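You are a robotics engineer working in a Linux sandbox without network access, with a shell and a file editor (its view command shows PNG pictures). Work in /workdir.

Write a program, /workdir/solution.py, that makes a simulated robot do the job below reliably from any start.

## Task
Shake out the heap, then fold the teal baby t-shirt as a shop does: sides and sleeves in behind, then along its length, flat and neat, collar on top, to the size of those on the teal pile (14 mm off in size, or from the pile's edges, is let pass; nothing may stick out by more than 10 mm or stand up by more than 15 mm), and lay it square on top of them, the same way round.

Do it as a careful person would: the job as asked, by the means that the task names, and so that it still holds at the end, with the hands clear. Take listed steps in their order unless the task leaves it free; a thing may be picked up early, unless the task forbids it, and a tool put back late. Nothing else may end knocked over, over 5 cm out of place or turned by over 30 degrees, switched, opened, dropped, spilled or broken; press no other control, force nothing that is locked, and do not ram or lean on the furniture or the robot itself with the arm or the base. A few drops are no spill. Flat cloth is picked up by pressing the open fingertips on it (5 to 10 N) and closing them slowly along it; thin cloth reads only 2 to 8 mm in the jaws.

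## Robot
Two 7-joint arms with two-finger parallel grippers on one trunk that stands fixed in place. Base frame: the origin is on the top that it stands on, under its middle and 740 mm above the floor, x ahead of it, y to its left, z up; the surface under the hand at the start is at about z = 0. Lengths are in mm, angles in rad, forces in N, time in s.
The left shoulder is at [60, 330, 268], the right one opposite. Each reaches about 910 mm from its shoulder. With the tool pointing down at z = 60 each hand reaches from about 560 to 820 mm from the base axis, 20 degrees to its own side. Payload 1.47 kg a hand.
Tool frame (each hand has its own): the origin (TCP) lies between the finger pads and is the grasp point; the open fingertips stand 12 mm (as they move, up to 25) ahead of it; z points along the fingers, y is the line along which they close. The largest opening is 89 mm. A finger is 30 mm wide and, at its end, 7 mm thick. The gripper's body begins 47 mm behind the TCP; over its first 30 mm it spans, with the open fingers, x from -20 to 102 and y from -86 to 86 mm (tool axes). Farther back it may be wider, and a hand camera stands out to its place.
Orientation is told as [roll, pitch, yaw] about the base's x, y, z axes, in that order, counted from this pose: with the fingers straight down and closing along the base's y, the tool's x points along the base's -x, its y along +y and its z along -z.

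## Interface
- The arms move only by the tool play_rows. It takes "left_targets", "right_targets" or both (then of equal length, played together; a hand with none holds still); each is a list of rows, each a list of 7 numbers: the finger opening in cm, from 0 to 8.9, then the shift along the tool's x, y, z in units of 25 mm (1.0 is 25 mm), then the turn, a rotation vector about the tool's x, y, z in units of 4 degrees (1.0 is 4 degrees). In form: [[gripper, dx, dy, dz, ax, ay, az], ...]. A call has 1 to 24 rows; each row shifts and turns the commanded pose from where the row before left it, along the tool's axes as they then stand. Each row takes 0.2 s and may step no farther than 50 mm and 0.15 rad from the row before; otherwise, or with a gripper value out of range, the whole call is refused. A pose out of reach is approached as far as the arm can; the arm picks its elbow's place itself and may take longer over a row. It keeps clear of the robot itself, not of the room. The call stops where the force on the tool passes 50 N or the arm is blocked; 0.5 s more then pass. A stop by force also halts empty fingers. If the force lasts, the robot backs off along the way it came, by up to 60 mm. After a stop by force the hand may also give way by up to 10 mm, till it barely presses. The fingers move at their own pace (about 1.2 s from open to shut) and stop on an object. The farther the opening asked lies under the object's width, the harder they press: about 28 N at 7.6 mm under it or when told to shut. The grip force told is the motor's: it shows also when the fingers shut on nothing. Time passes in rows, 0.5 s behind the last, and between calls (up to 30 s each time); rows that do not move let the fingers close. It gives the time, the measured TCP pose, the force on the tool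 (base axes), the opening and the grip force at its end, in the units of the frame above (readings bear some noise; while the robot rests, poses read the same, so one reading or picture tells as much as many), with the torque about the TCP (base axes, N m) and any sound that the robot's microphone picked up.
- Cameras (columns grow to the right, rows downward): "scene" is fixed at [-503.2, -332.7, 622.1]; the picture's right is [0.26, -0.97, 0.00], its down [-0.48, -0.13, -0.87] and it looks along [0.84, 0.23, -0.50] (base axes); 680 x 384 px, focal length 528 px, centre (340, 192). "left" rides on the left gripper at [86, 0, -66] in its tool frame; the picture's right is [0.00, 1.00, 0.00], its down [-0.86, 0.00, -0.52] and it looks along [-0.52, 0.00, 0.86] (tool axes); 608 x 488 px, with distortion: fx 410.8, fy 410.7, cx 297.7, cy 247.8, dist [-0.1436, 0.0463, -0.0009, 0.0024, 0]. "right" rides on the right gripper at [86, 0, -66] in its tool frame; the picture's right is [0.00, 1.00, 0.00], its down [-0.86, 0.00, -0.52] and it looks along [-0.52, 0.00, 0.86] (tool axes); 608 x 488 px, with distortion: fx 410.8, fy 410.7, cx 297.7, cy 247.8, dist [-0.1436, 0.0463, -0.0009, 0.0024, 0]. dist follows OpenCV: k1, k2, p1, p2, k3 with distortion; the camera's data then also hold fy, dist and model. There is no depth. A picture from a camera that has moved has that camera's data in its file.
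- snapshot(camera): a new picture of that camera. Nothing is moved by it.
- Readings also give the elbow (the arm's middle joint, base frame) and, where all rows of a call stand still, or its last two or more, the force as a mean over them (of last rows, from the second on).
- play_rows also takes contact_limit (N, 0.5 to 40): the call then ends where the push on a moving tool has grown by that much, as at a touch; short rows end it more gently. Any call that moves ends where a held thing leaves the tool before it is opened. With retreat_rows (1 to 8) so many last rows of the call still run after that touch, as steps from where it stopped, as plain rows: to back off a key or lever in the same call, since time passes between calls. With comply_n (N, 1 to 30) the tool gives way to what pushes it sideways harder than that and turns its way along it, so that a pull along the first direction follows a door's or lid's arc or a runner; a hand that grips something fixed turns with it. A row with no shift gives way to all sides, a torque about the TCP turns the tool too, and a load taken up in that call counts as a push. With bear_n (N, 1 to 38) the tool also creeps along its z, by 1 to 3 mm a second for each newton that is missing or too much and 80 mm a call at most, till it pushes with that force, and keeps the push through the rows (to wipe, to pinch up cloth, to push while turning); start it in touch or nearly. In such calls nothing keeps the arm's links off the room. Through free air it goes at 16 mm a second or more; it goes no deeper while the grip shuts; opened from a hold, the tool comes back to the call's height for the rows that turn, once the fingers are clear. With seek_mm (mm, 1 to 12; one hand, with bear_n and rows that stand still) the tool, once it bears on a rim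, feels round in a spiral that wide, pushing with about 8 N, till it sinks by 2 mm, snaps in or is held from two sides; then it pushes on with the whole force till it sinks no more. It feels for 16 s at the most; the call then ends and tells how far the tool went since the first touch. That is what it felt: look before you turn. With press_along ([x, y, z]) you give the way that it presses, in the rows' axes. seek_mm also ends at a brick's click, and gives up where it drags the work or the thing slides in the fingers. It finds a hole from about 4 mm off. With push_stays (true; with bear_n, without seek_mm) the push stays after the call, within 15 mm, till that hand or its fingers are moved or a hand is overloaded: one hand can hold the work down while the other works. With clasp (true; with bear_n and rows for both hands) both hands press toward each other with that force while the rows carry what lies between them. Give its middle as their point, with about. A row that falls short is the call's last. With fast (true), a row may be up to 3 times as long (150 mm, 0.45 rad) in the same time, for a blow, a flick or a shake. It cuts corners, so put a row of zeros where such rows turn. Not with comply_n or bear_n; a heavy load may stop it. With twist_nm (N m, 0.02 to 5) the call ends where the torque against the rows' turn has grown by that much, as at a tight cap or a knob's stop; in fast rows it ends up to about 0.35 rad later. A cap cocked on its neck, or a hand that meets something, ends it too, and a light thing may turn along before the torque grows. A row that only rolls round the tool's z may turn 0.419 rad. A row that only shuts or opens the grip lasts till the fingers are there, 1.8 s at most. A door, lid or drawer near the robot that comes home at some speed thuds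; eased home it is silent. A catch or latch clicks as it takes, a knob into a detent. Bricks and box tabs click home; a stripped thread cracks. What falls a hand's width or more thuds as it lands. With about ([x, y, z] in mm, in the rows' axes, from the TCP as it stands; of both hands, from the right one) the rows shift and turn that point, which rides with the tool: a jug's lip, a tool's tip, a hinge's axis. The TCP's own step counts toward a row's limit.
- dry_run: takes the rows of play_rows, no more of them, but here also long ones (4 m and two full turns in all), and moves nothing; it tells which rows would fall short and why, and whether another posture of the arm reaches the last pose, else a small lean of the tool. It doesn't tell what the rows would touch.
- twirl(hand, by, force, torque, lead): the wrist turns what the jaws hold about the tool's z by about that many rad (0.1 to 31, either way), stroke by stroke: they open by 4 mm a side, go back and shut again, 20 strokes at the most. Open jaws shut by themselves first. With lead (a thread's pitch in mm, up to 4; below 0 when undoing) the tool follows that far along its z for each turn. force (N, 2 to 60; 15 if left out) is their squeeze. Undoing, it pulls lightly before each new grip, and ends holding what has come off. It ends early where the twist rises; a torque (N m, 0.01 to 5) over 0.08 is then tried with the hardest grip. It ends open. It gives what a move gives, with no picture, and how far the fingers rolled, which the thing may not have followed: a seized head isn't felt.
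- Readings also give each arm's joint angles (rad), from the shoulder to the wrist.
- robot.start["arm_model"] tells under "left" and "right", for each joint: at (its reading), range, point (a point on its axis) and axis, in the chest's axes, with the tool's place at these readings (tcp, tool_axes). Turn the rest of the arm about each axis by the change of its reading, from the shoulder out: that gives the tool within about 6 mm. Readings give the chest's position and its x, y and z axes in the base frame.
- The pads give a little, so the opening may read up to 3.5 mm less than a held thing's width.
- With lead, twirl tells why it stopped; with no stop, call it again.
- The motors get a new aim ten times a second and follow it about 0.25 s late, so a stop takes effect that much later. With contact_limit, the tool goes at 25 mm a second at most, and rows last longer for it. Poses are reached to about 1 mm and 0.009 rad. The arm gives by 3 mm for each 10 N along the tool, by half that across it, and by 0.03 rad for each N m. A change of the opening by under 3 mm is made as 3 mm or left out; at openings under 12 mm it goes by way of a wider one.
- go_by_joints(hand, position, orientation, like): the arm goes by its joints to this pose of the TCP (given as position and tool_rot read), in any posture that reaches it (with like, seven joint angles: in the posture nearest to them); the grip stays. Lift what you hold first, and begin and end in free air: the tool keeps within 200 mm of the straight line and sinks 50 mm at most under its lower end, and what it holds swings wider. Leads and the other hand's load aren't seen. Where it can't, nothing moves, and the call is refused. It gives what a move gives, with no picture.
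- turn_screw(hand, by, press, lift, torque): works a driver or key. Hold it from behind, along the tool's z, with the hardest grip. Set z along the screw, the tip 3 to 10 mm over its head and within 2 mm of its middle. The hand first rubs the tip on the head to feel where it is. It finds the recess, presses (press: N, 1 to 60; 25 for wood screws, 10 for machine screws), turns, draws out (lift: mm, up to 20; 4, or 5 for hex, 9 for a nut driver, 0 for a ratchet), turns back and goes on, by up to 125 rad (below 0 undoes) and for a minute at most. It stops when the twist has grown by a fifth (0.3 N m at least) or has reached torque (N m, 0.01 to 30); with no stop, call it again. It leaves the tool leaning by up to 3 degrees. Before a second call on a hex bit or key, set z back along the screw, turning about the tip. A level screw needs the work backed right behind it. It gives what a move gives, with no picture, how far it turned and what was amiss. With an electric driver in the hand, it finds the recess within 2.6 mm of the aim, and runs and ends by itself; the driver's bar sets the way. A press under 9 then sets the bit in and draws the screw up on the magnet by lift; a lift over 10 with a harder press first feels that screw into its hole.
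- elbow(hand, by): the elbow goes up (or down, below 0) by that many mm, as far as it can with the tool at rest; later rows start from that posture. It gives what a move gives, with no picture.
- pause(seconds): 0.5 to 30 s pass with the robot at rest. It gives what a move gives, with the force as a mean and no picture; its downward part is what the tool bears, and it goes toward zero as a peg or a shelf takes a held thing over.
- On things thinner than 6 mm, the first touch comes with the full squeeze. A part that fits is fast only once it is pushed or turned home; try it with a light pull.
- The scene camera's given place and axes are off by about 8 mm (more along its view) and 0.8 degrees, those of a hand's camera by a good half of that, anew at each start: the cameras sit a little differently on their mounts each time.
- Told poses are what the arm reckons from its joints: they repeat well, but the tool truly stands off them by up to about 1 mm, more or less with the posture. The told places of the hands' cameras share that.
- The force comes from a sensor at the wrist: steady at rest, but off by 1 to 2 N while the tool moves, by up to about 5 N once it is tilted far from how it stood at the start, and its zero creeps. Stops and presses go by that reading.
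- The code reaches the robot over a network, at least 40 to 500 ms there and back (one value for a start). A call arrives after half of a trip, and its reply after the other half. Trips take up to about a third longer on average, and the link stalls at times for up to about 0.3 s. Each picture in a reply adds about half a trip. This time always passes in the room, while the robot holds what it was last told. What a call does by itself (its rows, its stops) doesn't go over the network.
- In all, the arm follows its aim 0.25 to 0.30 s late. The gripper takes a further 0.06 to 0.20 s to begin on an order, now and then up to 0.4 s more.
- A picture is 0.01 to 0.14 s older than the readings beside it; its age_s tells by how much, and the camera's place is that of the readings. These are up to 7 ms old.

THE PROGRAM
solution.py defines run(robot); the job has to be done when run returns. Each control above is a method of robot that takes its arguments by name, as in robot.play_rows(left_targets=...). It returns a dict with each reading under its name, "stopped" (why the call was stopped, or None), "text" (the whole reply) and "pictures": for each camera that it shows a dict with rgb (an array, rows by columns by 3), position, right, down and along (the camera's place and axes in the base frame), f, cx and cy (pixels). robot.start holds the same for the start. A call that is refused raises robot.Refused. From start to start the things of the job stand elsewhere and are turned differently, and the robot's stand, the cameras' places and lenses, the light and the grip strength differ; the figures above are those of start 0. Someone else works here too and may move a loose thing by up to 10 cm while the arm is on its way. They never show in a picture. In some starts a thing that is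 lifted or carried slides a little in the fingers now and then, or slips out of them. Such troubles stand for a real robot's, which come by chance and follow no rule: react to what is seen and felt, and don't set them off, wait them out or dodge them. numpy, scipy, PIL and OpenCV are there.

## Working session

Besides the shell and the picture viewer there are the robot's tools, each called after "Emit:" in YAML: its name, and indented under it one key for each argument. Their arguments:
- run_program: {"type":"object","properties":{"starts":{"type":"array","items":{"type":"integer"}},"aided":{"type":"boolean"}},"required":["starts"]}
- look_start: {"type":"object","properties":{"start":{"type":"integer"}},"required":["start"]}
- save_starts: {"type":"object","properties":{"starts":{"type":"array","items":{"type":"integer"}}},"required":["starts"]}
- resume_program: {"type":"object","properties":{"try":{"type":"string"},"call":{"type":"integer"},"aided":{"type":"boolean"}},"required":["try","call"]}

Start 0 reads:
time_s: 0.0
left_position: [455.7, -80.2, 290.4]
left_tool_rot: [0.0, 0.0, 0.0]
left_ft_force: [0.0, 0.0, 0.0]
left_wrist_torque: [0.0, 0.0, 0.0]
left_gripper_width: 88.8
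left_finger_force: 0.1
left_joint angles: [0.607, 0.332, 0.244, 1.445, -0.08, 1.374, -2.286]
left_elbow: [171.1, 238.0, 528.1]
right_position: [374.7, -462.1, 355.7]
right_tool_rot: [0.0, 0.0, 0.002]
right_ft_force: [0.0, 0.0, 0.0]
right_wrist_torque: [0.0, 0.0, 0.0]
right_gripper_width: 88.8
right_finger_force: 0.2
right_joint angles: [-1.07, -0.541, 0.489, 2.105, 0.244, 1.524, 2.487]
right_elbow: [28.0, -221.0, 543.0]
chest position: [0.1, 0.2, 268.0]
chest axes: [[1.0, 0.0004, 0.0], [-0.0004, 1.0, 0.0], [0.0, 0.0, 1.0]]
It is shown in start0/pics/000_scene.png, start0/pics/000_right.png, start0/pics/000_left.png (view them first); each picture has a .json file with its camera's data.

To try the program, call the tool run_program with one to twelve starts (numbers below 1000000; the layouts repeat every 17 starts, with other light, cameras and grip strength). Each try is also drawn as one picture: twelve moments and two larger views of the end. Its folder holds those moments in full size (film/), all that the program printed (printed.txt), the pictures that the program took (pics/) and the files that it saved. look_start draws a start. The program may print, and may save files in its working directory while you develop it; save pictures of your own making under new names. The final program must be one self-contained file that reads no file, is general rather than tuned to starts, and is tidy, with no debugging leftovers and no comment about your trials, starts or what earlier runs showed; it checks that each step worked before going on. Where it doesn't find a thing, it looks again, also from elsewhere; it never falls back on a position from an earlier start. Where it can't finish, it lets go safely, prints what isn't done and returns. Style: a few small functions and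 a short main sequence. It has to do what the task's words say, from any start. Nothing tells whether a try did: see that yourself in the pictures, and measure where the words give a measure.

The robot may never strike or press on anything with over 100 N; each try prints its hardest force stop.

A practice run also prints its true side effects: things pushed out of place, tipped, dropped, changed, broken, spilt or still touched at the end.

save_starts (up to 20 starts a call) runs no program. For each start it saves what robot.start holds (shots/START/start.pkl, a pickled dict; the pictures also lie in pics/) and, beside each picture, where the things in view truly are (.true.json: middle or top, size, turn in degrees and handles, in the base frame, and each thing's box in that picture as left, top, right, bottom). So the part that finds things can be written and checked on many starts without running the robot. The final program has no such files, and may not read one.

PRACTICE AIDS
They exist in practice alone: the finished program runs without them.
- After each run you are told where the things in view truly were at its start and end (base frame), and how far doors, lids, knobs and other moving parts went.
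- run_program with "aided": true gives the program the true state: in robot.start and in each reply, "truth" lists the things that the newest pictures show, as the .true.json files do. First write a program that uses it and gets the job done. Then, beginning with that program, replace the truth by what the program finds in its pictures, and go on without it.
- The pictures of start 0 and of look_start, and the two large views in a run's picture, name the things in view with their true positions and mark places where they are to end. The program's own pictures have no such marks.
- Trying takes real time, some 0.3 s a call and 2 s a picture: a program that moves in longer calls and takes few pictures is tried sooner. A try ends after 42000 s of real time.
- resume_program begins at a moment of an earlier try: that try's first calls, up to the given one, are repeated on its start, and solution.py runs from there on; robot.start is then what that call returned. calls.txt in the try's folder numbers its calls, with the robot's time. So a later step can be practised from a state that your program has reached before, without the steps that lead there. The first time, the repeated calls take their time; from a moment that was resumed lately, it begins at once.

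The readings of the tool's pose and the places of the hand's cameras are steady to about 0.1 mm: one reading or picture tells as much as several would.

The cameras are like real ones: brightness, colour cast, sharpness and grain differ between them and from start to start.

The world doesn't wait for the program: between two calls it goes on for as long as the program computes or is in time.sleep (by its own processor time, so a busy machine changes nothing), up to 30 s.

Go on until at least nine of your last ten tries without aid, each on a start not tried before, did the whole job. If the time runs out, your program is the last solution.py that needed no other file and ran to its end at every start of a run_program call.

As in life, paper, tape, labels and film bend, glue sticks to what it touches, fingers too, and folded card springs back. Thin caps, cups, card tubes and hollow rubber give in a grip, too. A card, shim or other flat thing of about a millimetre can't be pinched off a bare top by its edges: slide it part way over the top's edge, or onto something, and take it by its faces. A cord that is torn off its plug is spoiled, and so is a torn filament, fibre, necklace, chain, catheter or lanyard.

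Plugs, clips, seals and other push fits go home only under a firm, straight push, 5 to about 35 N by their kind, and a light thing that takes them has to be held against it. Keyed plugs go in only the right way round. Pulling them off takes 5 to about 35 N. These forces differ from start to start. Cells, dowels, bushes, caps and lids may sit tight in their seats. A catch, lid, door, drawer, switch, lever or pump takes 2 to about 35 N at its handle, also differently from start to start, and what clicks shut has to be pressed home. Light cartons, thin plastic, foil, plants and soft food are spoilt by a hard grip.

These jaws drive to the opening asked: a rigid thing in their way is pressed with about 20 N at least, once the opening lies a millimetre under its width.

```bash
cd /workdir; ls -laR . | head -50; cat start0/pics/*.json; nproc; free -g; python3 -V
```

```text
.:
total 16
drwxr-xr-x  4 agent agent 4096 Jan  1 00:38 .
drwxr-xr-x 22 root  root  4096 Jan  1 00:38 ..
drwxr-xr-x  2 agent agent 4096 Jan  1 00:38 pics
drwxr-xr-x  3 agent agent 4096 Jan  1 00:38 start0

./pics:
total 8
drwxr-xr-x 2 agent agent 4096 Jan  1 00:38 .
drwxr-xr-x 4 agent agent 4096 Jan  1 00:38 ..

./start0:
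total 12
drwxr-xr-x 3 agent agent 4096 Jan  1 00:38 .
drwxr-xr-x 4 agent agent 4096 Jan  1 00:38 ..
drwxr-xr-x 2 agent agent 4096 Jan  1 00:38 pics

./start0/pics:
total 1304
drwxr-xr-x 2 agent agent   4096 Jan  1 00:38 .
drwxr-xr-x 3 agent agent   4096 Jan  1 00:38 ..
-rw-r--r-- 1 agent agent    266 Jan  1  1970 000_left.json
-rw-r--r-- 1 agent agent 432561 Jan  1  1970 000_left.png
-rw-r--r-- 1 agent agent    272 Jan  1  1970 000_right.json
-rw-r--r-- 1 agent agent 461030 Jan  1  1970 000_right.png
-rw-r--r-- 1 agent agent    197 Jan  1  1970 000_scene.json
-rw-r--r-- 1 agent agent 417300 Jan  1  1970 000_scene.png
{"position": [369.7, -81.1, 356.1], "right": [-0.0005, 1.0, 0.0], "down": [0.8559, 0.0004, 0.517], "along": [0.517, 0.0002, -0.8559], "f": 410.8, "cx": 297.7, "cy": 247.8, "fy": 410.7, "dist": [-0.1436, 0.0463, -0.0009, 0.0024, 0], "model": "radial", "age_s": 0.043}{"position": [288.8, -462.7, 421.6], "right": [-0.001, 1.0, -0.0001], "down": [0.8555, 0.0009, 0.5178], "along": [0.5178, 0.0005, -0.8555], "f": 410.8, "cx": 297.7, "cy": 247.8, "fy": 410.7, "dist": [-0.1436, 0.0463, -0.0009, 0.0024, 0], "model": "radial", "age_s": 0.052}{"position": [-503.2, -332.7, 622.1], "right": [0.2608, -0.9654, 0.0], "down": [-0.4789, -0.1294, -0.8683], "along": [0.8382, 0.2264, -0.4961], "f": 527.5, "cx": 340.0, "cy": 192.0, "age_s": 0.113}2
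               total        used        free      shared  buff/cache   available
Mem:               3           0           3           0           0           3
Swap:              0           0           0
Python 3.13.15
```

View /workdir/start0/pics/000_scene.png

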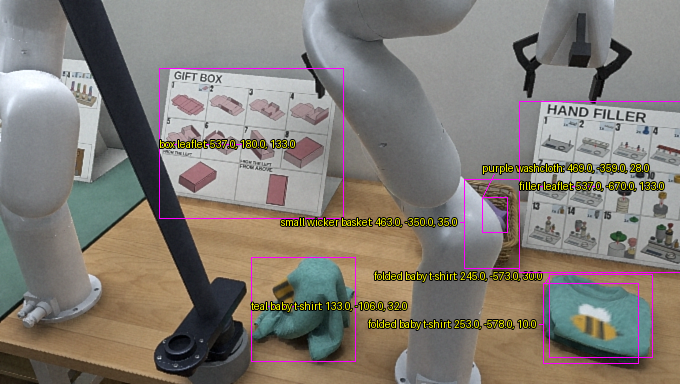

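View /workdir/start0/pics/000_left.png

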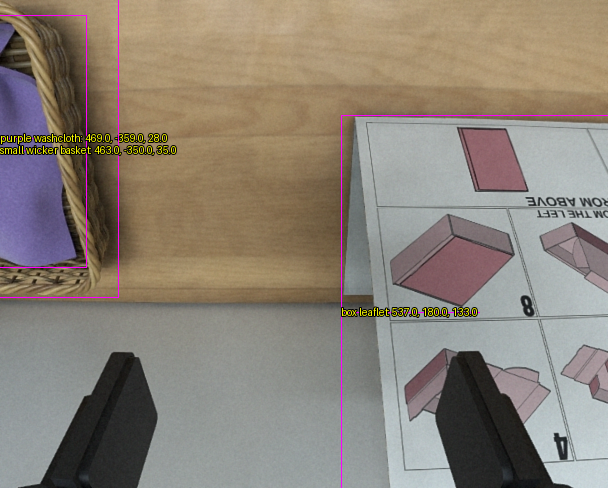

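View /workdir/start0/pics/000_right.png

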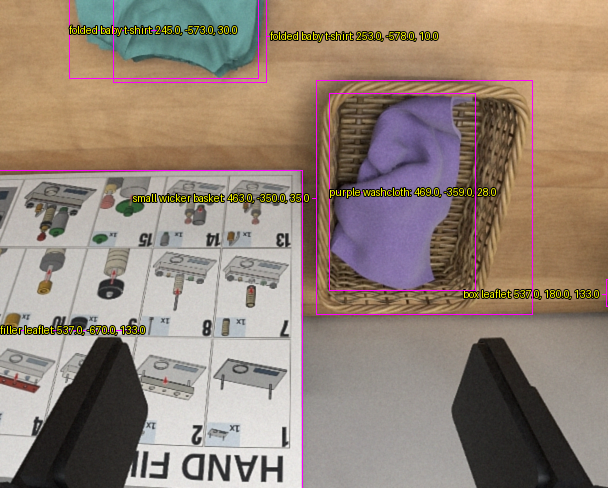

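Emit:
save_starts:
  starts: [0,1,2,3,4,5,6,7,8,9,10,11,12,13,14,15,16]

```text
shots/0: start.pkl, pics/000_scene.true.json, pics/000_right.true.json, pics/000_left.true.json
shots/1: start.pkl, pics/000_scene.true.json, pics/000_right.true.json, pics/000_left.true.json
shots/2: start.pkl, pics/000_scene.true.json, pics/000_right.true.json, pics/000_left.true.json
shots/3: start.pkl, pics/000_scene.true.json, pics/000_right.true.json, pics/000_left.true.json
shots/4: start.pkl, pics/000_scene.true.json, pics/000_right.true.json, pics/000_left.true.json
shots/5: start.pkl, pics/000_scene.true.json, pics/000_right.true.json, pics/000_left.true.json
shots/6: start.pkl, pics/000_scene.true.json, pics/000_right.true.json, pics/000_left.true.json
shots/7: start.pkl, pics/000_scene.true.json, pics/000_right.true.json, pics/000_left.true.json
shots/8: start.pkl, pics/000_scene.true.json, pics/000_right.true.json, pics/000_left.true.json
shots/9: start.pkl, pics/000_scene.true.json, pics/000_right.true.json, pics/000_left.true.json
shots/10: start.pkl, pics/000_scene.true.json, pics/000_right.true.json, pics/000_left.true.json
shots/11: start.pkl, pics/000_scene.true.json, pics/000_right.true.json, pics/000_left.true.json
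shots/12: start.pkl, pics/000_scene.true.json, pics/000_right.true.json, pics/000_left.true.json
shots/13: start.pkl, pics/000_scene.true.json, pics/000_right.true.json, pics/000_left.true.json
shots/14: start.pkl, pics/000_scene.true.json, pics/000_right.true.json, pics/000_left.true.json
shots/15: start.pkl, pics/000_scene.true.json, pics/000_right.true.json, pics/000_left.true.json
shots/16: start.pkl, pics/000_scene.true.json, pics/000_right.true.json, pics/000_left.true.json
```

Emit:
look_start:
  start: 1

```text
time_s: 0.0
left_position: [494.9, -9.7, 317.5]
left_tool_rot: [0.0, 0.0, 0.002]
left_ft_force: [0.0, 0.0, 0.0]
left_wrist_torque: [0.0, 0.0, 0.0]
left_gripper_width: 88.8
left_finger_force: 0.1
left_joint angles: [0.501, 0.264, 0.195, 1.457, -0.051, 1.426, -2.443]
left_elbow: [165.9, 261.0, 537.0]
right_position: [433.7, -445.7, 295.3]
right_tool_rot: [0.0, -0.002, 0.002]
right_ft_force: [0.0, 0.0, 0.0]
right_wrist_torque: [0.0, 0.0, 0.0]
right_gripper_width: 88.8
right_finger_force: 0.2
right_joint angles: [-1.23, -0.443, 0.773, 2.142, 0.312, 1.339, 2.559]
right_elbow: [63.9, -231.1, 549.1]
chest position: [0.1, 0.1, 268.1]
chest axes: [[1.0, 0.0004, 0.0], [-0.0004, 1.0, 0.0], [0.0, 0.0, 1.0]]
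pictures: runs/002_start1/pics/000_scene.png, runs/002_start1/pics/000_right.png, runs/002_start1/pics/000_left.png
```

```bash
cd /workdir; ls -R shots/0; cat shots/0/pics/000_scene.true.json; python3 -c "
import pickle
s=pickle.load(open('shots/0/start.pkl','rb'))
for k,v in s.items():
    if k=='pictures':
        for c,p in v.items(): print(c,{a:(b if a!='rgb' else b.shape) for a,b in p.items()})
    else: print(k,v)
"; pip list 2>/dev/null
```

```text
shots/0:
pics
start.pkl

shots/0/pics:
000_left.json
000_left.png
000_left.true.json
000_right.json
000_right.png
000_right.true.json
000_scene.json
000_scene.png
000_scene.true.json
{"time_s": 0.0, "things": [{"name": "teal baby t-shirt", "centre": [133.0, -106.0, 32.0], "corners": [[53.0, -35.0, 13.0], [52.0, -167.0, 14.0], [209.0, -166.0, 6.0], [217.0, -61.0, 8.0]], "top_z": 108.0, "own_corners": [[86.0, -141.0, 2.0], [119.0, -129.0, 2.0], [216.0, -157.0, 5.0], [98.0, -33.0, 6.0]], "lies_open": 0.23, "neck": [217.0, -61.0, 8.0], "box": [251, 257, 355, 361]}, {"name": "box leaflet", "centre": [537.0, 180.0, 133.0], "size": [420.0, 193.0, 265.0], "yaw": -90.0, "tilt": 0, "foot_top_z": [0.0, 265.0], "box": [159, 68, 343, 218]}, {"name": "purple washcloth", "centre": [469.0, -359.0, 28.0], "corners": [[370.0, -376.0, 27.0], [534.0, -419.0, 27.0], [568.0, -302.0, 27.0], [359.0, -298.0, 27.0]], "top_z": 60.0, "own_corners": [[479.0, -351.0, 11.0], [563.0, -323.0, 19.0], [568.0, -302.0, 27.0], [359.0, -298.0, 27.0]], "lies_open": 0.25, "box": [482, 197, 507, 232]}, {"name": "small wicker basket", "centre": [463.0, -350.0, 35.0], "size": [190.0, 250.0, 70.0], "yaw": -90.0, "tilt": 0, "foot_top_z": [0.0, 70.0], "box": [464, 179, 519, 268]}, {"name": "folded baby t-shirt", "centre": [245.0, -573.0, 30.0], "size": [163.0, 178.0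, 20.0], "yaw": -99.0, "tilt": 0, "foot_top_z": [20.0, 40.0], "box": [549, 274, 652, 357]}, {"name": "filler leaflet", "centre": [537.0, -670.0, 133.0], "size": [420.0, 193.0, 265.0], "yaw": -90.0, "tilt": 0, "foot_top_z": [0.0, 265.0], "box": [519, 101, 680, 272]}, {"name": "folded baby t-shirt", "centre": [253.0, -578.0, 10.0], "size": [163.0, 178.0, 20.0], "yaw": -101.0, "tilt": 0, "foot_top_z": [-2.0, 22.0], "box": [543, 283, 638, 363]}]}stopped None
text time_s: 0.0
left_position: [455.7, -80.2, 290.4]
left_tool_rot: [0.0, 0.0, 0.0]
left_ft_force: [0.0, 0.0, 0.0]
left_wrist_torque: [0.0, 0.0, 0.0]
left_gripper_width: 88.8
left_finger_force: 0.1
left_joint angles: [0.607, 0.332, 0.244, 1.445, -0.08, 1.374, -2.286]
left_elbow: [171.1, 238.0, 528.1]
right_position: [374.7, -462.1, 355.7]
right_tool_rot: [0.0, 0.0, 0.002]
right_ft_force: [0.0, 0.0, 0.0]
right_wrist_torque: [0.0, 0.0, 0.0]
right_gripper_width: 88.8
right_finger_force: 0.2
right_joint angles: [-1.07, -0.541, 0.489, 2.105, 0.244, 1.524, 2.487]
right_elbow: [28.0, -221.0, 543.0]
chest position: [0.1, 0.2, 268.0]
chest axes: [[1.0, 0.0004, 0.0], [-0.0004, 1.0, 0.0], [0.0, 0.0, 1.0]]
time_s 0.0
left_position [455.7, -80.2, 290.4]
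left_tool_rot [0.0, 0.0, 0.0]
left_ft_force [0.0, 0.0, 0.0]
left_wrist_torque [0.0, 0.0, 0.0]
left_gripper_width 88.8
left_finger_force 0.1
left_joint angles [0.607, 0.332, 0.244, 1.445, -0.08, 1.374, -2.286]
left_elbow [171.1, 238.0, 528.1]
right_position [374.7, -462.1, 355.7]
right_tool_rot [0.0, 0.0, 0.002]
right_ft_force [0.0, 0.0, 0.0]
right_wrist_torque [0.0, 0.0, 0.0]
right_gripper_width 88.8
right_finger_force 0.2
right_joint angles [-1.07, -0.541, 0.489, 2.105, 0.244, 1.524, 2.487]
right_elbow [28.0, -221.0, 543.0]
chest position [0.1, 0.2, 268.0]
chest axes [[1.0, 0.0004, 0.0], [-0.0004, 1.0, 0.0], [0.0, 0.0, 1.0]]
scene {'position': array([-503.2, -332.7,  622.1]), 'right': array([ 0.2608, -0.9654,  0.    ]), 'down': array([-0.4789, -0.1294, -0.8683]), 'along': array([ 0.8382,  0.2264, -0.4961]), 'f': 527.5, 'cx': 340.0, 'cy': 192.0, 'age_s': 0.113, 'rgb': (384, 680, 3)}
right {'position': array([ 288.8, -462.7,  421.6]), 'right': array([-1.e-03,  1.e+00, -1.e-04]), 'down': array([0.8555, 0.0009, 0.5178]), 'along': array([ 5.178e-01,  5.000e-04, -8.555e-01]), 'f': 410.8, 'cx': 297.7, 'cy': 247.8, 'fy': 410.7, 'dist': array([-0.1436,  0.0463, -0.0009,  0.0024,  0.    ]), 'model': 'radial', 'age_s': 0.052, 'rgb': (488, 608, 3)}
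left {'position': array([369.7, -81.1, 356.1]), 'right': array([-5.e-04,  1.e+00,  0.e+00]), 'down': array([8.559e-01, 4.000e-04, 5.170e-01]), 'along': array([ 5.170e-01,  2.000e-04, -8.559e-01]), 'f': 410.8, 'cx': 297.7, 'cy': 247.8, 'fy': 410.7, 'dist': array([-0.1436,  0.0463, -0.0009,  0.0024,  0.    ]), 'model': 'radial', 'age_s': 0.043, 'rgb': (488, 608, 3)}
arm_model {'left': {'at': [0.60772, 0.33179, 0.244, 1.44566, -0.08029, 1.37375, -2.2869], 'range': [[-3.05433, 3.05433], [-2.02458, 2.05949], [-3.05433, 3.05433], [-0.05236, 3.15905], [-3.05433, 3.05433], [-1.65806, 3.10669], [-3.05433, 3.05433]], 'point': [[60.0, 330.0, 0.0], [60.0, 330.0, 0.0], [138.4, 275.5, 277.0], [170.7, 237.6, 260.5], [405.8, -23.1, 269.2], [405.8, -23.1, 269.2], [455.7, -80.4, 172.2]], 'axis': [[0.0, 0.0, -1.0], [0.571, 0.821, 0.0], [-0.2675, 0.186, -0.9454], [0.7415, 0.6663, -0.0787], [-0.6439, 0.7397, 0.1957], [0.7543, 0.6566, -0.0001], [0.0, 0.0001, 1.0]], 'slides': [False, False, False, False, False, False, False], 'tcp': [455.7, -80.4, 22.4], 'tool_axes': [[-1.0, -0.0002, 0.0], [-0.0002, 1.0, -0.0001], [0.0, -0.0001, -1.0]]}, 'right': {'at': [-1.06954, -0.54018, 0.48869, 2.10522, 0.24435, 1.5242, 2.48762], 'range': [[-3.05433, 3.05433], [-2.02458, 2.05949], [-3.05433, 3.05433], [-0.05236, 3.15905], [-3.05433, 3.05433], [-1.65806, 3.10669], [-3.05433, 3.05433]], 'point': [[60.0, -330.0, 0.0], [60.0, -330.0, 0.0], [-12.4, -197.9, 251.3], [28.3, -220.9, 275.2], [314.2, -416.0, 334.5], [314.2, -416.0, 334.5], [374.6, -462.2, 237.5]], 'axis': [[0.0, 0.0, 1.0], [0.877, 0.4806, 0.0], [-0.2472, 0.451, 0.8576], [0.5808, 0.7774, -0.2414], [0.7933, -0.607, -0.0461], [0.6077, 0.7942, 0.0001], [0.0005, -0.0002, -1.0]], 'slides': [False, False, False, False, False, False, False], 'tcp': [374.6,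 -462.2, 87.7], 'tool_axes': [[-1.0, -0.0008, -0.0005], [-0.0008, 1.0, -0.0002], [0.0005, -0.0002, -1.0]]}}
```

```bash
cd /workdir; mkdir -p tmp; python3 -c "
import cv2, numpy as np
ims=[cv2.imread(f'shots/{i}/pics/000_scene.png') for i in range(17)]
print([im.shape for im in ims])
for i,im in enumerate(ims): cv2.putText(im,str(i),(5,25),0,1,(0,0,255),2)
ims.append(ims[0]*0)
cv2.imwrite('tmp/a.png',np.vstack([np.hstack(ims[r*3:r*3+3]) for r in range(3)]))
cv2.imwrite('tmp/b.png',np.vstack([np.hstack(ims[r*3:r*3+3]) for r in range(3,6)]))
"
for i in $(seq 0 16); do echo start $i; python3 -c "
import json
d={}
for c in ['scene','left','right']:
    for t in json.load(open('shots/$i/pics/000_%s.true.json'%c)):
        t=dict(t); t.pop('box',None)
        d[json.dumps(t)]=1
for k in d: print('  ',k)
"; done 2>&1 | head -150
```

```text
[(384, 680, 3), (384, 680, 3), (384, 680, 3), (384, 680, 3), (384, 680, 3), (384, 680, 3), (384, 680, 3), (384, 680, 3), (384, 680, 3), (384, 680, 3), (384, 680, 3), (384, 680, 3), (384, 680, 3), (384, 680, 3), (384, 680, 3), (384, 680, 3), (384, 680, 3)]
start 0
Traceback (most recent call last):
  File "<string>", line 6, in <module>
    t=dict(t); t.pop('box',None)
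ValueError: dictionary update sequence element #0 has length 1; 2 is required
start 1
Traceback (most recent call last):
  File "<string>", line 6, in <module>
    t=dict(t); t.pop('box',None)
ValueError: dictionary update sequence element #0 has length 1; 2 is required
start 2
Traceback (most recent call last):
  File "<string>", line 6, in <module>
    t=dict(t); t.pop('box',None)
ValueError: dictionary update sequence element #0 has length 1; 2 is required
start 3
Traceback (most recent call last):
  File "<string>", line 6, in <module>
    t=dict(t); t.pop('box',None)
ValueError: dictionary update sequence element #0 has length 1; 2 is required
start 4
Traceback (most recent call last):
  File "<string>", line 6, in <module>
    t=dict(t); t.pop('box',None)
ValueError: dictionary update sequence element #0 has length 1; 2 is required
start 5
Traceback (most recent call last):
  File "<string>", line 6, in <module>
    t=dict(t); t.pop('box',None)
ValueError: dictionary update sequence element #0 has length 1; 2 is required
start 6
Traceback (most recent call last):
  File "<string>", line 6, in <module>
    t=dict(t); t.pop('box',None)
ValueError: dictionary update sequence element #0 has length 1; 2 is required
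start 7
Traceback (most recent call last):
  File "<string>", line 6, in <module>
    t=dict(t); t.pop('box',None)
ValueError: dictionary update sequence element #0 has length 1; 2 is required
start 8
Traceback (most recent call last):
  File "<string>", line 6, in <module>
    t=dict(t); t.pop('box',None)
ValueError: dictionary update sequence element #0 has length 1; 2 is required
start 9
Traceback (most recent call last):
  File "<string>", line 6, in <module>
    t=dict(t); t.pop('box',None)
ValueError: dictionary update sequence element #0 has length 1; 2 is required
start 10
Traceback (most recent call last):
  File "<string>", line 6, in <module>
    t=dict(t); t.pop('box',None)
ValueError: dictionary update sequence element #0 has length 1; 2 is required
start 11
Traceback (most recent call last):
  File "<string>", line 6, in <module>
    t=dict(t); t.pop('box',None)
ValueError: dictionary update sequence element #0 has length 1; 2 is required
start 12
Traceback (most recent call last):
  File "<string>", line 6, in <module>
    t=dict(t); t.pop('box',None)
ValueError: dictionary update sequence element #0 has length 1; 2 is required
start 13
Traceback (most recent call last):
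  File "<string>", line 6, in <module>
    t=dict(t); t.pop('box',None)
ValueError: dictionary update sequence element #0 has length 1; 2 is required
start 14
Traceback (most recent call last):
  File "<string>", line 6, in <module>
    t=dict(t); t.pop('box',None)
ValueError: dictionary update sequence element #0 has length 1; 2 is required
start 15
Traceback (most recent call last):
  File "<string>", line 6, in <module>
    t=dict(t); t.pop('box',None)
ValueError: dictionary update sequence element #0 has length 1; 2 is required
start 16
Traceback (most recent call last):
  File "<string>", line 6, in <module>
    t=dict(t); t.pop('box',None)
ValueError: dictionary update sequence element #0 has length 1; 2 is required
```

```bash
cd /workdir; python3 -c "
import json,pickle
for i in range(17):
    print('start',i)
    s=pickle.load(open(f'shots/{i}/start.pkl','rb'))
    print('  ',s['left_position'],s['right_position'],s['pictures']['scene']['position'], s['chest position'], s['arm_model']['left']['point'][0],s['arm_model']['right']['point'][0])
    d={}
    for c in ['scene','left','right']:
      for t in json.load(open('shots/%d/pics/000_%s.true.json'%(i,c)))['things']:
        t=dict(t); t.pop('box',None); t.pop('own_corners',None); t.pop('corners',None);t.pop('tilt',None)
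        d[' '.join(str(v) for v in t.values())]=1
    for k in sorted(d): print('    ',k)
"; python3 -m pip list 2>/dev/null; python3 -c "import cv2,scipy,numpy;print(cv2.__version__,scipy.__version__,numpy.__version__)"; which gcc g++ cc
```

```text
start 0
   [455.7, -80.2, 290.4] [374.7, -462.1, 355.7] [-503.2 -332.7  622.1] [0.1, 0.2, 268.0] [60.0, 330.0, 0.0] [60.0, -330.0, 0.0]
     box leaflet [537.0, 180.0, 133.0] [420.0, 193.0, 265.0] -90.0 [0.0, 265.0]
     filler leaflet [537.0, -670.0, 133.0] [420.0, 193.0, 265.0] -90.0 [0.0, 265.0]
     folded baby t-shirt [245.0, -573.0, 30.0] [163.0, 178.0, 20.0] -99.0 [20.0, 40.0]
     folded baby t-shirt [253.0, -578.0, 10.0] [163.0, 178.0, 20.0] -101.0 [-2.0, 22.0]
     purple washcloth [469.0, -359.0, 28.0] 60.0 0.25
     small wicker basket [463.0, -350.0, 35.0] [190.0, 250.0, 70.0] -90.0 [0.0, 70.0]
     teal baby t-shirt [133.0, -106.0, 32.0] 108.0 0.23 [217.0, -61.0, 8.0]
start 1
   [494.9, -9.7, 317.5] [433.7, -445.7, 295.3] [-427.1 -383.2  700.5] [0.1, 0.1, 268.1] [60.0, 330.0, 0.0] [60.0, -330.0, 0.0]
     box leaflet [537.0, 180.0, 133.0] [420.0, 193.0, 265.0] -90.0 [0.0, 265.0]
     filler leaflet [537.0, -670.0, 133.0] [420.0, 193.0, 265.0] -90.0 [0.0, 265.0]
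     folded baby t-shirt [184.0, -528.0, 30.0] [163.0, 178.0, 20.0] -63.0 [20.0, 40.0]
     folded baby t-shirt [189.0, -517.0, 10.0] [163.0, 178.0, 20.0] -66.0 [-2.0, 22.0]
     purple washcloth [469.0, -359.0, 28.0] 60.0 0.25
     small wicker basket [463.0, -350.0, 35.0] [190.0, 250.0, 70.0] -90.0 [0.0, 70.0]
     teal baby t-shirt [133.0, -106.0, 32.0] 108.0 0.23 [217.0, -61.0, 8.0]
start 2
   [266.2, 411.5, 265.1] [462.0, 34.8, 275.1] [-413.6  514.6  595.7] [0.2, -0.0, 268.0] [60.0, 330.0, 0.0] [60.0, -330.0, 0.0]
     box leaflet [487.0, 430.0, 133.0] [420.0, 193.0, 265.0] -90.0 [0.0, 265.0]
     purple washcloth [419.0, -109.0, 28.0] 60.0 0.25
     small wicker basket [413.0, -100.0, 35.0] [190.0, 250.0, 70.0] -90.0 [0.0, 70.0]
     teal baby t-shirt [83.0, 144.0, 32.0] 108.0 0.23 [167.0, 189.0, 8.0]
start 3
   [387.1, -60.0, 292.1] [413.5, -484.4, 287.4] [-380.9 -326.5  795.9] [0.2, 0.1, 267.9] [60.0, 330.0, 0.0] [60.0, -330.0, 0.0]
     box leaflet [537.0, 180.0, 133.0] [420.0, 193.0, 265.0] -90.0 [0.0, 265.0]
     filler leaflet [537.0, -670.0, 133.0] [420.0, 193.0, 265.0] -90.0 [0.0, 265.0]
     folded baby t-shirt [178.0, -530.0, 30.0] [163.0, 178.0, 20.0] -107.0 [20.0, 40.0]
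     folded baby t-shirt [186.0, -537.0, 10.0] [163.0, 178.0, 20.0] -109.0 [-2.0, 22.0]
     purple washcloth [469.0, -359.0, 28.0] 60.0 0.25
     small wicker basket [463.0, -350.0, 35.0] [190.0, 250.0, 70.0] -90.0 [0.0, 70.0]
     teal baby t-shirt [133.0, -106.0, 32.0] 108.0 0.23 [217.0, -61.0, 8.0]
start 4
   [389.6, -40.2, 296.9] [360.6, -529.4, 347.4] [-499.6 -541.   597.8] [-0.0, 0.0, 267.9] [60.0, 330.0, 0.0] [60.0, -330.0, 0.0]
     box leaflet [537.0, 180.0, 133.0] [420.0, 193.0, 265.0] -90.0 [0.0, 265.0]
     filler leaflet [537.0, -670.0, 133.0] [420.0, 193.0, 265.0] -90.0 [0.0, 265.0]
     folded baby t-shirt [218.0, -594.0, 30.0] [163.0, 178.0, 20.0] -111.0 [20.0, 40.0]
     folded baby t-shirt [226.0, -598.0, 10.0] [163.0, 178.0, 20.0] -113.0 [-2.0, 22.0]
     purple washcloth [469.0, -359.0, 28.0] 60.0 0.25
     small wicker basket [463.0, -350.0, 35.0] [190.0, 250.0, 70.0] -90.0 [0.0, 70.0]
     teal baby t-shirt [133.0, -106.0, 32.0] 108.0 0.23 [217.0, -61.0, 8.0]
start 5
   [388.1, -51.9, 333.8] [367.0, -525.1, 308.3] [-417.  -483.2  739.6] [0.2, 0.0, 268.0] [60.0, 330.0, 0.0] [60.0, -330.0, 0.0]
     box leaflet [537.0, 180.0, 133.0] [420.0, 193.0, 265.0] -90.0 [0.0, 265.0]
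     filler leaflet [537.0, -670.0, 133.0] [420.0, 193.0, 265.0] -90.0 [0.0, 265.0]
     folded baby t-shirt [179.0, -545.0, 30.0] [163.0, 178.0, 20.0] -118.0 [20.0, 40.0]
     folded baby t-shirt [187.0, -547.0, 10.0] [163.0, 178.0, 20.0] -120.0 [-2.0, 22.0]
     purple washcloth [469.0, -359.0, 28.0] 60.0 0.25
     small wicker basket [463.0, -350.0, 35.0] [190.0, 250.0, 70.0] -90.0 [0.0, 70.0]
     teal baby t-shirt [133.0, -106.0, 32.0] 108.0 0.23 [217.0, -61.0, 8.0]
start 6
   [316.4, -47.1, 369.3] [325.5, -423.1, 366.8] [-381.1 -232.   798.1] [-0.2, -0.0, 268.0] [60.0, 330.0, 0.0] [60.0, -330.0, 0.0]
     box leaflet [537.0, 180.0, 133.0] [420.0, 193.0, 265.0] -90.0 [0.0, 265.0]
     filler leaflet [537.0, -670.0, 133.0] [420.0, 193.0, 265.0] -90.0 [0.0, 265.0]
     folded baby t-shirt [202.0, -480.0, 30.0] [163.0, 178.0, 20.0] -96.0 [20.0, 40.0]
     folded baby t-shirt [210.0, -483.0, 10.0] [163.0, 178.0, 20.0] -99.0 [-2.0, 22.0]
     purple washcloth [469.0, -359.0, 28.0] 60.0 0.25
     small wicker basket [463.0, -350.0, 35.0] [190.0, 250.0, 70.0] -90.0 [0.0, 70.0]
     teal baby t-shirt [133.0, -106.0, 32.0] 108.0 0.23 [217.0, -61.0, 8.0]
start 7
   [391.1, -14.8, 370.9] [390.4, -531.2, 339.7] [-536.3 -293.6  649.5] [-0.1, -0.1, 267.8] [60.0, 330.0, 0.0] [60.0, -330.0, 0.0]
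     box leaflet [537.0, 180.0, 133.0] [420.0, 193.0, 265.0] -90.0 [0.0, 265.0]
     filler leaflet [537.0, -670.0, 133.0] [420.0, 193.0, 265.0] -90.0 [0.0, 265.0]
     folded baby t-shirt [167.0, -495.0, 30.0] [163.0, 178.0, 20.0] -109.0 [20.0, 40.0]
     folded baby t-shirt [175.0, -500.0, 10.0] [163.0, 178.0, 20.0] -112.0 [-2.0, 22.0]
     purple washcloth [469.0, -359.0, 28.0] 60.0 0.25
     small wicker basket [463.0, -350.0, 35.0] [190.0, 250.0, 70.0] -90.0 [0.0, 70.0]
     teal baby t-shirt [133.0, -106.0, 32.0] 108.0 0.23 [217.0, -61.0, 8.0]
start 8
   [462.8, -4.9, 328.1] [371.1, -453.5, 341.2] [-464.6 -384.2  656.7] [0.0, 0.1, 268.0] [60.0, 330.0, 0.0] [60.0, -330.0, 0.0]
     box leaflet [537.0, 180.0, 133.0] [420.0, 193.0, 265.0] -90.0 [0.0, 265.0]
     filler leaflet [537.0, -670.0, 133.0] [420.0, 193.0, 265.0] -90.0 [0.0, 265.0]
     folded baby t-shirt [191.0, -510.0, 30.0] [163.0, 178.0, 20.0] -64.0 [20.0, 40.0]
     folded baby t-shirt [196.0, -498.0, 10.0] [163.0, 178.0, 20.0] -67.0 [-2.0, 22.0]
     purple washcloth [469.0, -359.0, 28.0] 60.0 0.25
     small wicker basket [463.0, -350.0, 35.0] [190.0, 250.0, 70.0] -90.0 [0.0, 70.0]
     teal baby t-shirt [133.0, -106.0, 32.0] 108.0 0.23 [217.0, -61.0, 8.0]
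start 9
   [390.3, -30.0, 304.2] [383.0, -513.5, 352.3] [-722.8 -406.6  955.7] [-0.0, -0.2, 268.0] [60.0, 330.0, 0.0] [60.0, -330.0, 0.0]
     box leaflet [537.0, 180.0, 133.0] [420.0, 193.0, 265.0] -90.0 [0.0, 265.0]
     filler leaflet [537.0, -670.0, 133.0] [420.0, 193.0, 265.0] -90.0 [0.0, 265.0]
     folded baby t-shirt [222.0, -595.0, 30.0] [163.0, 178.0, 20.0] -64.0 [20.0, 40.0]
     folded baby t-shirt [227.0, -583.0, 10.0] [163.0, 178.0, 20.0] -67.0 [-2.0, 22.0]
     purple washcloth [469.0, -359.0, 28.0] 60.0 0.25
     small wicker basket [463.0, -350.0, 35.0] [190.0, 250.0, 70.0] -90.0 [0.0, 70.0]
     teal baby t-shirt [133.0, -106.0, 32.0] 108.0 0.23 [217.0, -61.0, 8.0]
start 10
   [388.3, -51.0, 288.0] [363.3, -536.4, 328.1] [-457.  -389.3  737.2] [-0.1, -0.1, 268.0] [60.0, 330.0, 0.0] [60.0, -330.0, 0.0]
     box leaflet [537.0, 180.0, 133.0] [420.0, 193.0, 265.0] -90.0 [0.0, 265.0]
     filler leaflet [537.0, -670.0, 133.0] [420.0, 193.0, 265.0] -90.0 [0.0, 265.0]
     folded baby t-shirt [182.0, -533.0, 30.0] [163.0, 178.0, 20.0] -94.0 [20.0, 40.0]
     folded baby t-shirt [191.0, -534.0, 10.0] [163.0, 178.0, 20.0] -97.0 [-2.0, 22.0]
     purple washcloth [469.0, -359.0, 28.0] 60.0 0.25
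     small wicker basket [463.0, -350.0, 35.0] [190.0, 250.0, 70.0] -90.0 [0.0, 70.0]
     teal baby t-shirt [133.0, -106.0, 32.0] 108.0 0.23 [217.0, -61.0, 8.0]
start 11
   [462.2, -29.3, 317.7] [394.2, -505.4, 332.9] [ 387.5 -920.3  645.9] [0.1, -0.1, 268.0] [60.0, 330.0, 0.0] [60.0, -330.0, 0.0]
     box leaflet [537.0, 180.0, 133.0] [420.0, 193.0, 265.0] -90.0 [0.0, 265.0]
     filler leaflet [537.0, -670.0, 133.0] [420.0, 193.0, 265.0] -90.0 [0.0, 265.0]
     folded baby t-shirt [227.0, -591.0, 30.0] [163.0, 178.0, 20.0] -102.0 [20.0, 40.0]
     folded baby t-shirt [235.0, -597.0, 10.0] [163.0, 178.0, 20.0] -105.0 [-2.0, 22.0]
     purple washcloth [469.0, -359.0, 28.0] 60.0 0.25
     small wicker basket [463.0, -350.0, 35.0] [190.0, 250.0, 70.0] -90.0 [0.0, 70.0]
     teal baby t-shirt [133.0, -106.0, 32.0] 108.0 0.23 [217.0, -61.0, 8.0]
start 12
   [387.5, -56.5, 332.1] [353.3, -486.7, 363.5] [-561.1 -294.5 1110.6] [-0.1, -0.1, 268.1] [60.0, 330.0, 0.0] [60.0, -330.0, 0.0]
     box leaflet [537.0, 180.0, 133.0] [420.0, 193.0, 265.0] -90.0 [0.0, 265.0]
     filler leaflet [537.0, -670.0, 133.0] [420.0, 193.0, 265.0] -90.0 [0.0, 265.0]
     folded baby t-shirt [193.0, -559.0, 30.0] [163.0, 178.0, 20.0] -98.0 [20.0, 40.0]
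     folded baby t-shirt [201.0, -564.0, 10.0] [163.0, 178.0, 20.0] -101.0 [-2.0, 22.0]
     purple washcloth [469.0, -359.0, 28.0] 60.0 0.25
     small wicker basket [463.0, -350.0, 35.0] [190.0, 250.0, 70.0] -90.0 [0.0, 70.0]
     teal baby t-shirt [133.0, -106.0, 32.0] 108.0 0.23 [217.0, -61.0, 8.0]
start 13
   [316.2, -52.0, 372.0] [356.9, -532.2, 320.0] [ 504.9 -568.5  867.6] [0.1, 0.2, 267.9] [60.0, 330.0, 0.0] [60.0, -330.0, 0.0]
     box leaflet [537.0, 180.0, 133.0] [420.0, 193.0, 265.0] -90.0 [0.0, 265.0]
     filler leaflet [537.0, -670.0, 133.0] [420.0, 193.0, 265.0] -90.0 [0.0, 265.0]
     purple washcloth [469.0, -359.0, 28.0] 60.0 0.25
     small wicker basket [463.0, -350.0, 35.0] [190.0, 250.0, 70.0] -90.0 [0.0, 70.0]
     teal baby t-shirt [133.0, -106.0, 32.0] 108.0 0.23 [217.0, -61.0, 8.0]
start 14
   [383.6, -76.9, 342.2] [419.4, -484.4, 324.4] [-431.5 -477.9  688.1] [0.4, -0.1, 268.0] [60.0, 330.0, 0.0] [60.0, -330.0, 0.0]
     box leaflet [537.0, 180.0, 133.0] [420.0, 193.0, 265.0] -90.0 [0.0, 265.0]
     filler leaflet [537.0, -670.0, 133.0] [420.0, 193.0, 265.0] -90.0 [0.0, 265.0]
     folded baby t-shirt [212.0, -564.0, 30.0] [163.0, 178.0, 20.0] -92.0 [20.0, 40.0]
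     folded baby t-shirt [220.0, -564.0, 10.0] [163.0, 178.0, 20.0] -94.0 [-2.0, 22.0]
     purple washcloth [469.0, -359.0, 28.0] 60.0 0.25
     small wicker basket [463.0, -350.0, 35.0] [190.0, 250.0, 70.0] -90.0 [0.0, 70.0]
     teal baby t-shirt [133.0, -106.0, 32.0] 108.0 0.23 [217.0, -61.0, 8.0]
start 15
   [387.8, -54.8, 322.2] [379.1, -401.7, 312.0] [424.1 459.7 579.7] [-0.0, 0.0, 268.1] [60.0, 330.0, 0.0] [60.0, -330.0, 0.0]
     box leaflet [537.0, 180.0, 133.0] [420.0, 193.0, 265.0] -90.0 [0.0, 265.0]
     filler leaflet [537.0, -670.0, 133.0] [420.0, 193.0, 265.0] -90.0 [0.0, 265.0]
     folded baby t-shirt [201.0, -534.0, 30.0] [163.0, 178.0, 20.0] -89.0 [20.0, 40.0]
     folded baby t-shirt [209.0, -531.0, 10.0] [163.0, 178.0, 20.0] -92.0 [-2.0, 22.0]
     purple washcloth [469.0, -359.0, 28.0] 60.0 0.25
     small wicker basket [463.0, -350.0, 35.0] [190.0, 250.0, 70.0] -90.0 [0.0, 70.0]
     teal baby t-shirt [133.0, -106.0, 32.0] 108.0 0.23 [217.0, -61.0, 8.0]
start 16
   [318.4, -37.8, 371.6] [415.4, -470.9, 286.8] [-463.3 -343.3  691. ] [-0.2, -0.1, 268.0] [60.0, 330.0, 0.0] [60.0, -330.0, 0.0]
     box leaflet [537.0, 180.0, 133.0] [420.0, 193.0, 265.0] -90.0 [0.0, 265.0]
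     filler leaflet [537.0, -670.0, 133.0] [420.0, 193.0, 265.0] -90.0 [0.0, 265.0]
     folded baby t-shirt [233.0, -581.0, 30.0] [163.0, 178.0, 20.0] -53.0 [20.0, 40.0]
     folded baby t-shirt [235.0, -574.0, 10.0] [163.0, 178.0, 20.0] -56.0 [-2.0, 22.0]
     purple washcloth [469.0, -359.0, 28.0] 60.0 0.25
     small wicker basket [463.0, -350.0, 35.0] [190.0, 250.0, 70.0] -90.0 [0.0, 70.0]
     teal baby t-shirt [133.0, -106.0, 32.0] 108.0 0.23 [217.0, -61.0, 8.0]
4.12.0 1.16.1 2.3.5which: no gcc in (/usr/local/sbin:/usr/local/bin:/usr/sbin:/usr/bin:/sbin:/bin)
which: no g++ in (/usr/local/sbin:/usr/local/bin:/usr/sbin:/usr/bin:/sbin:/bin)
which: no cc in (/usr/local/sbin:/usr/local/bin:/usr/sbin:/usr/bin:/sbin:/bin)
```

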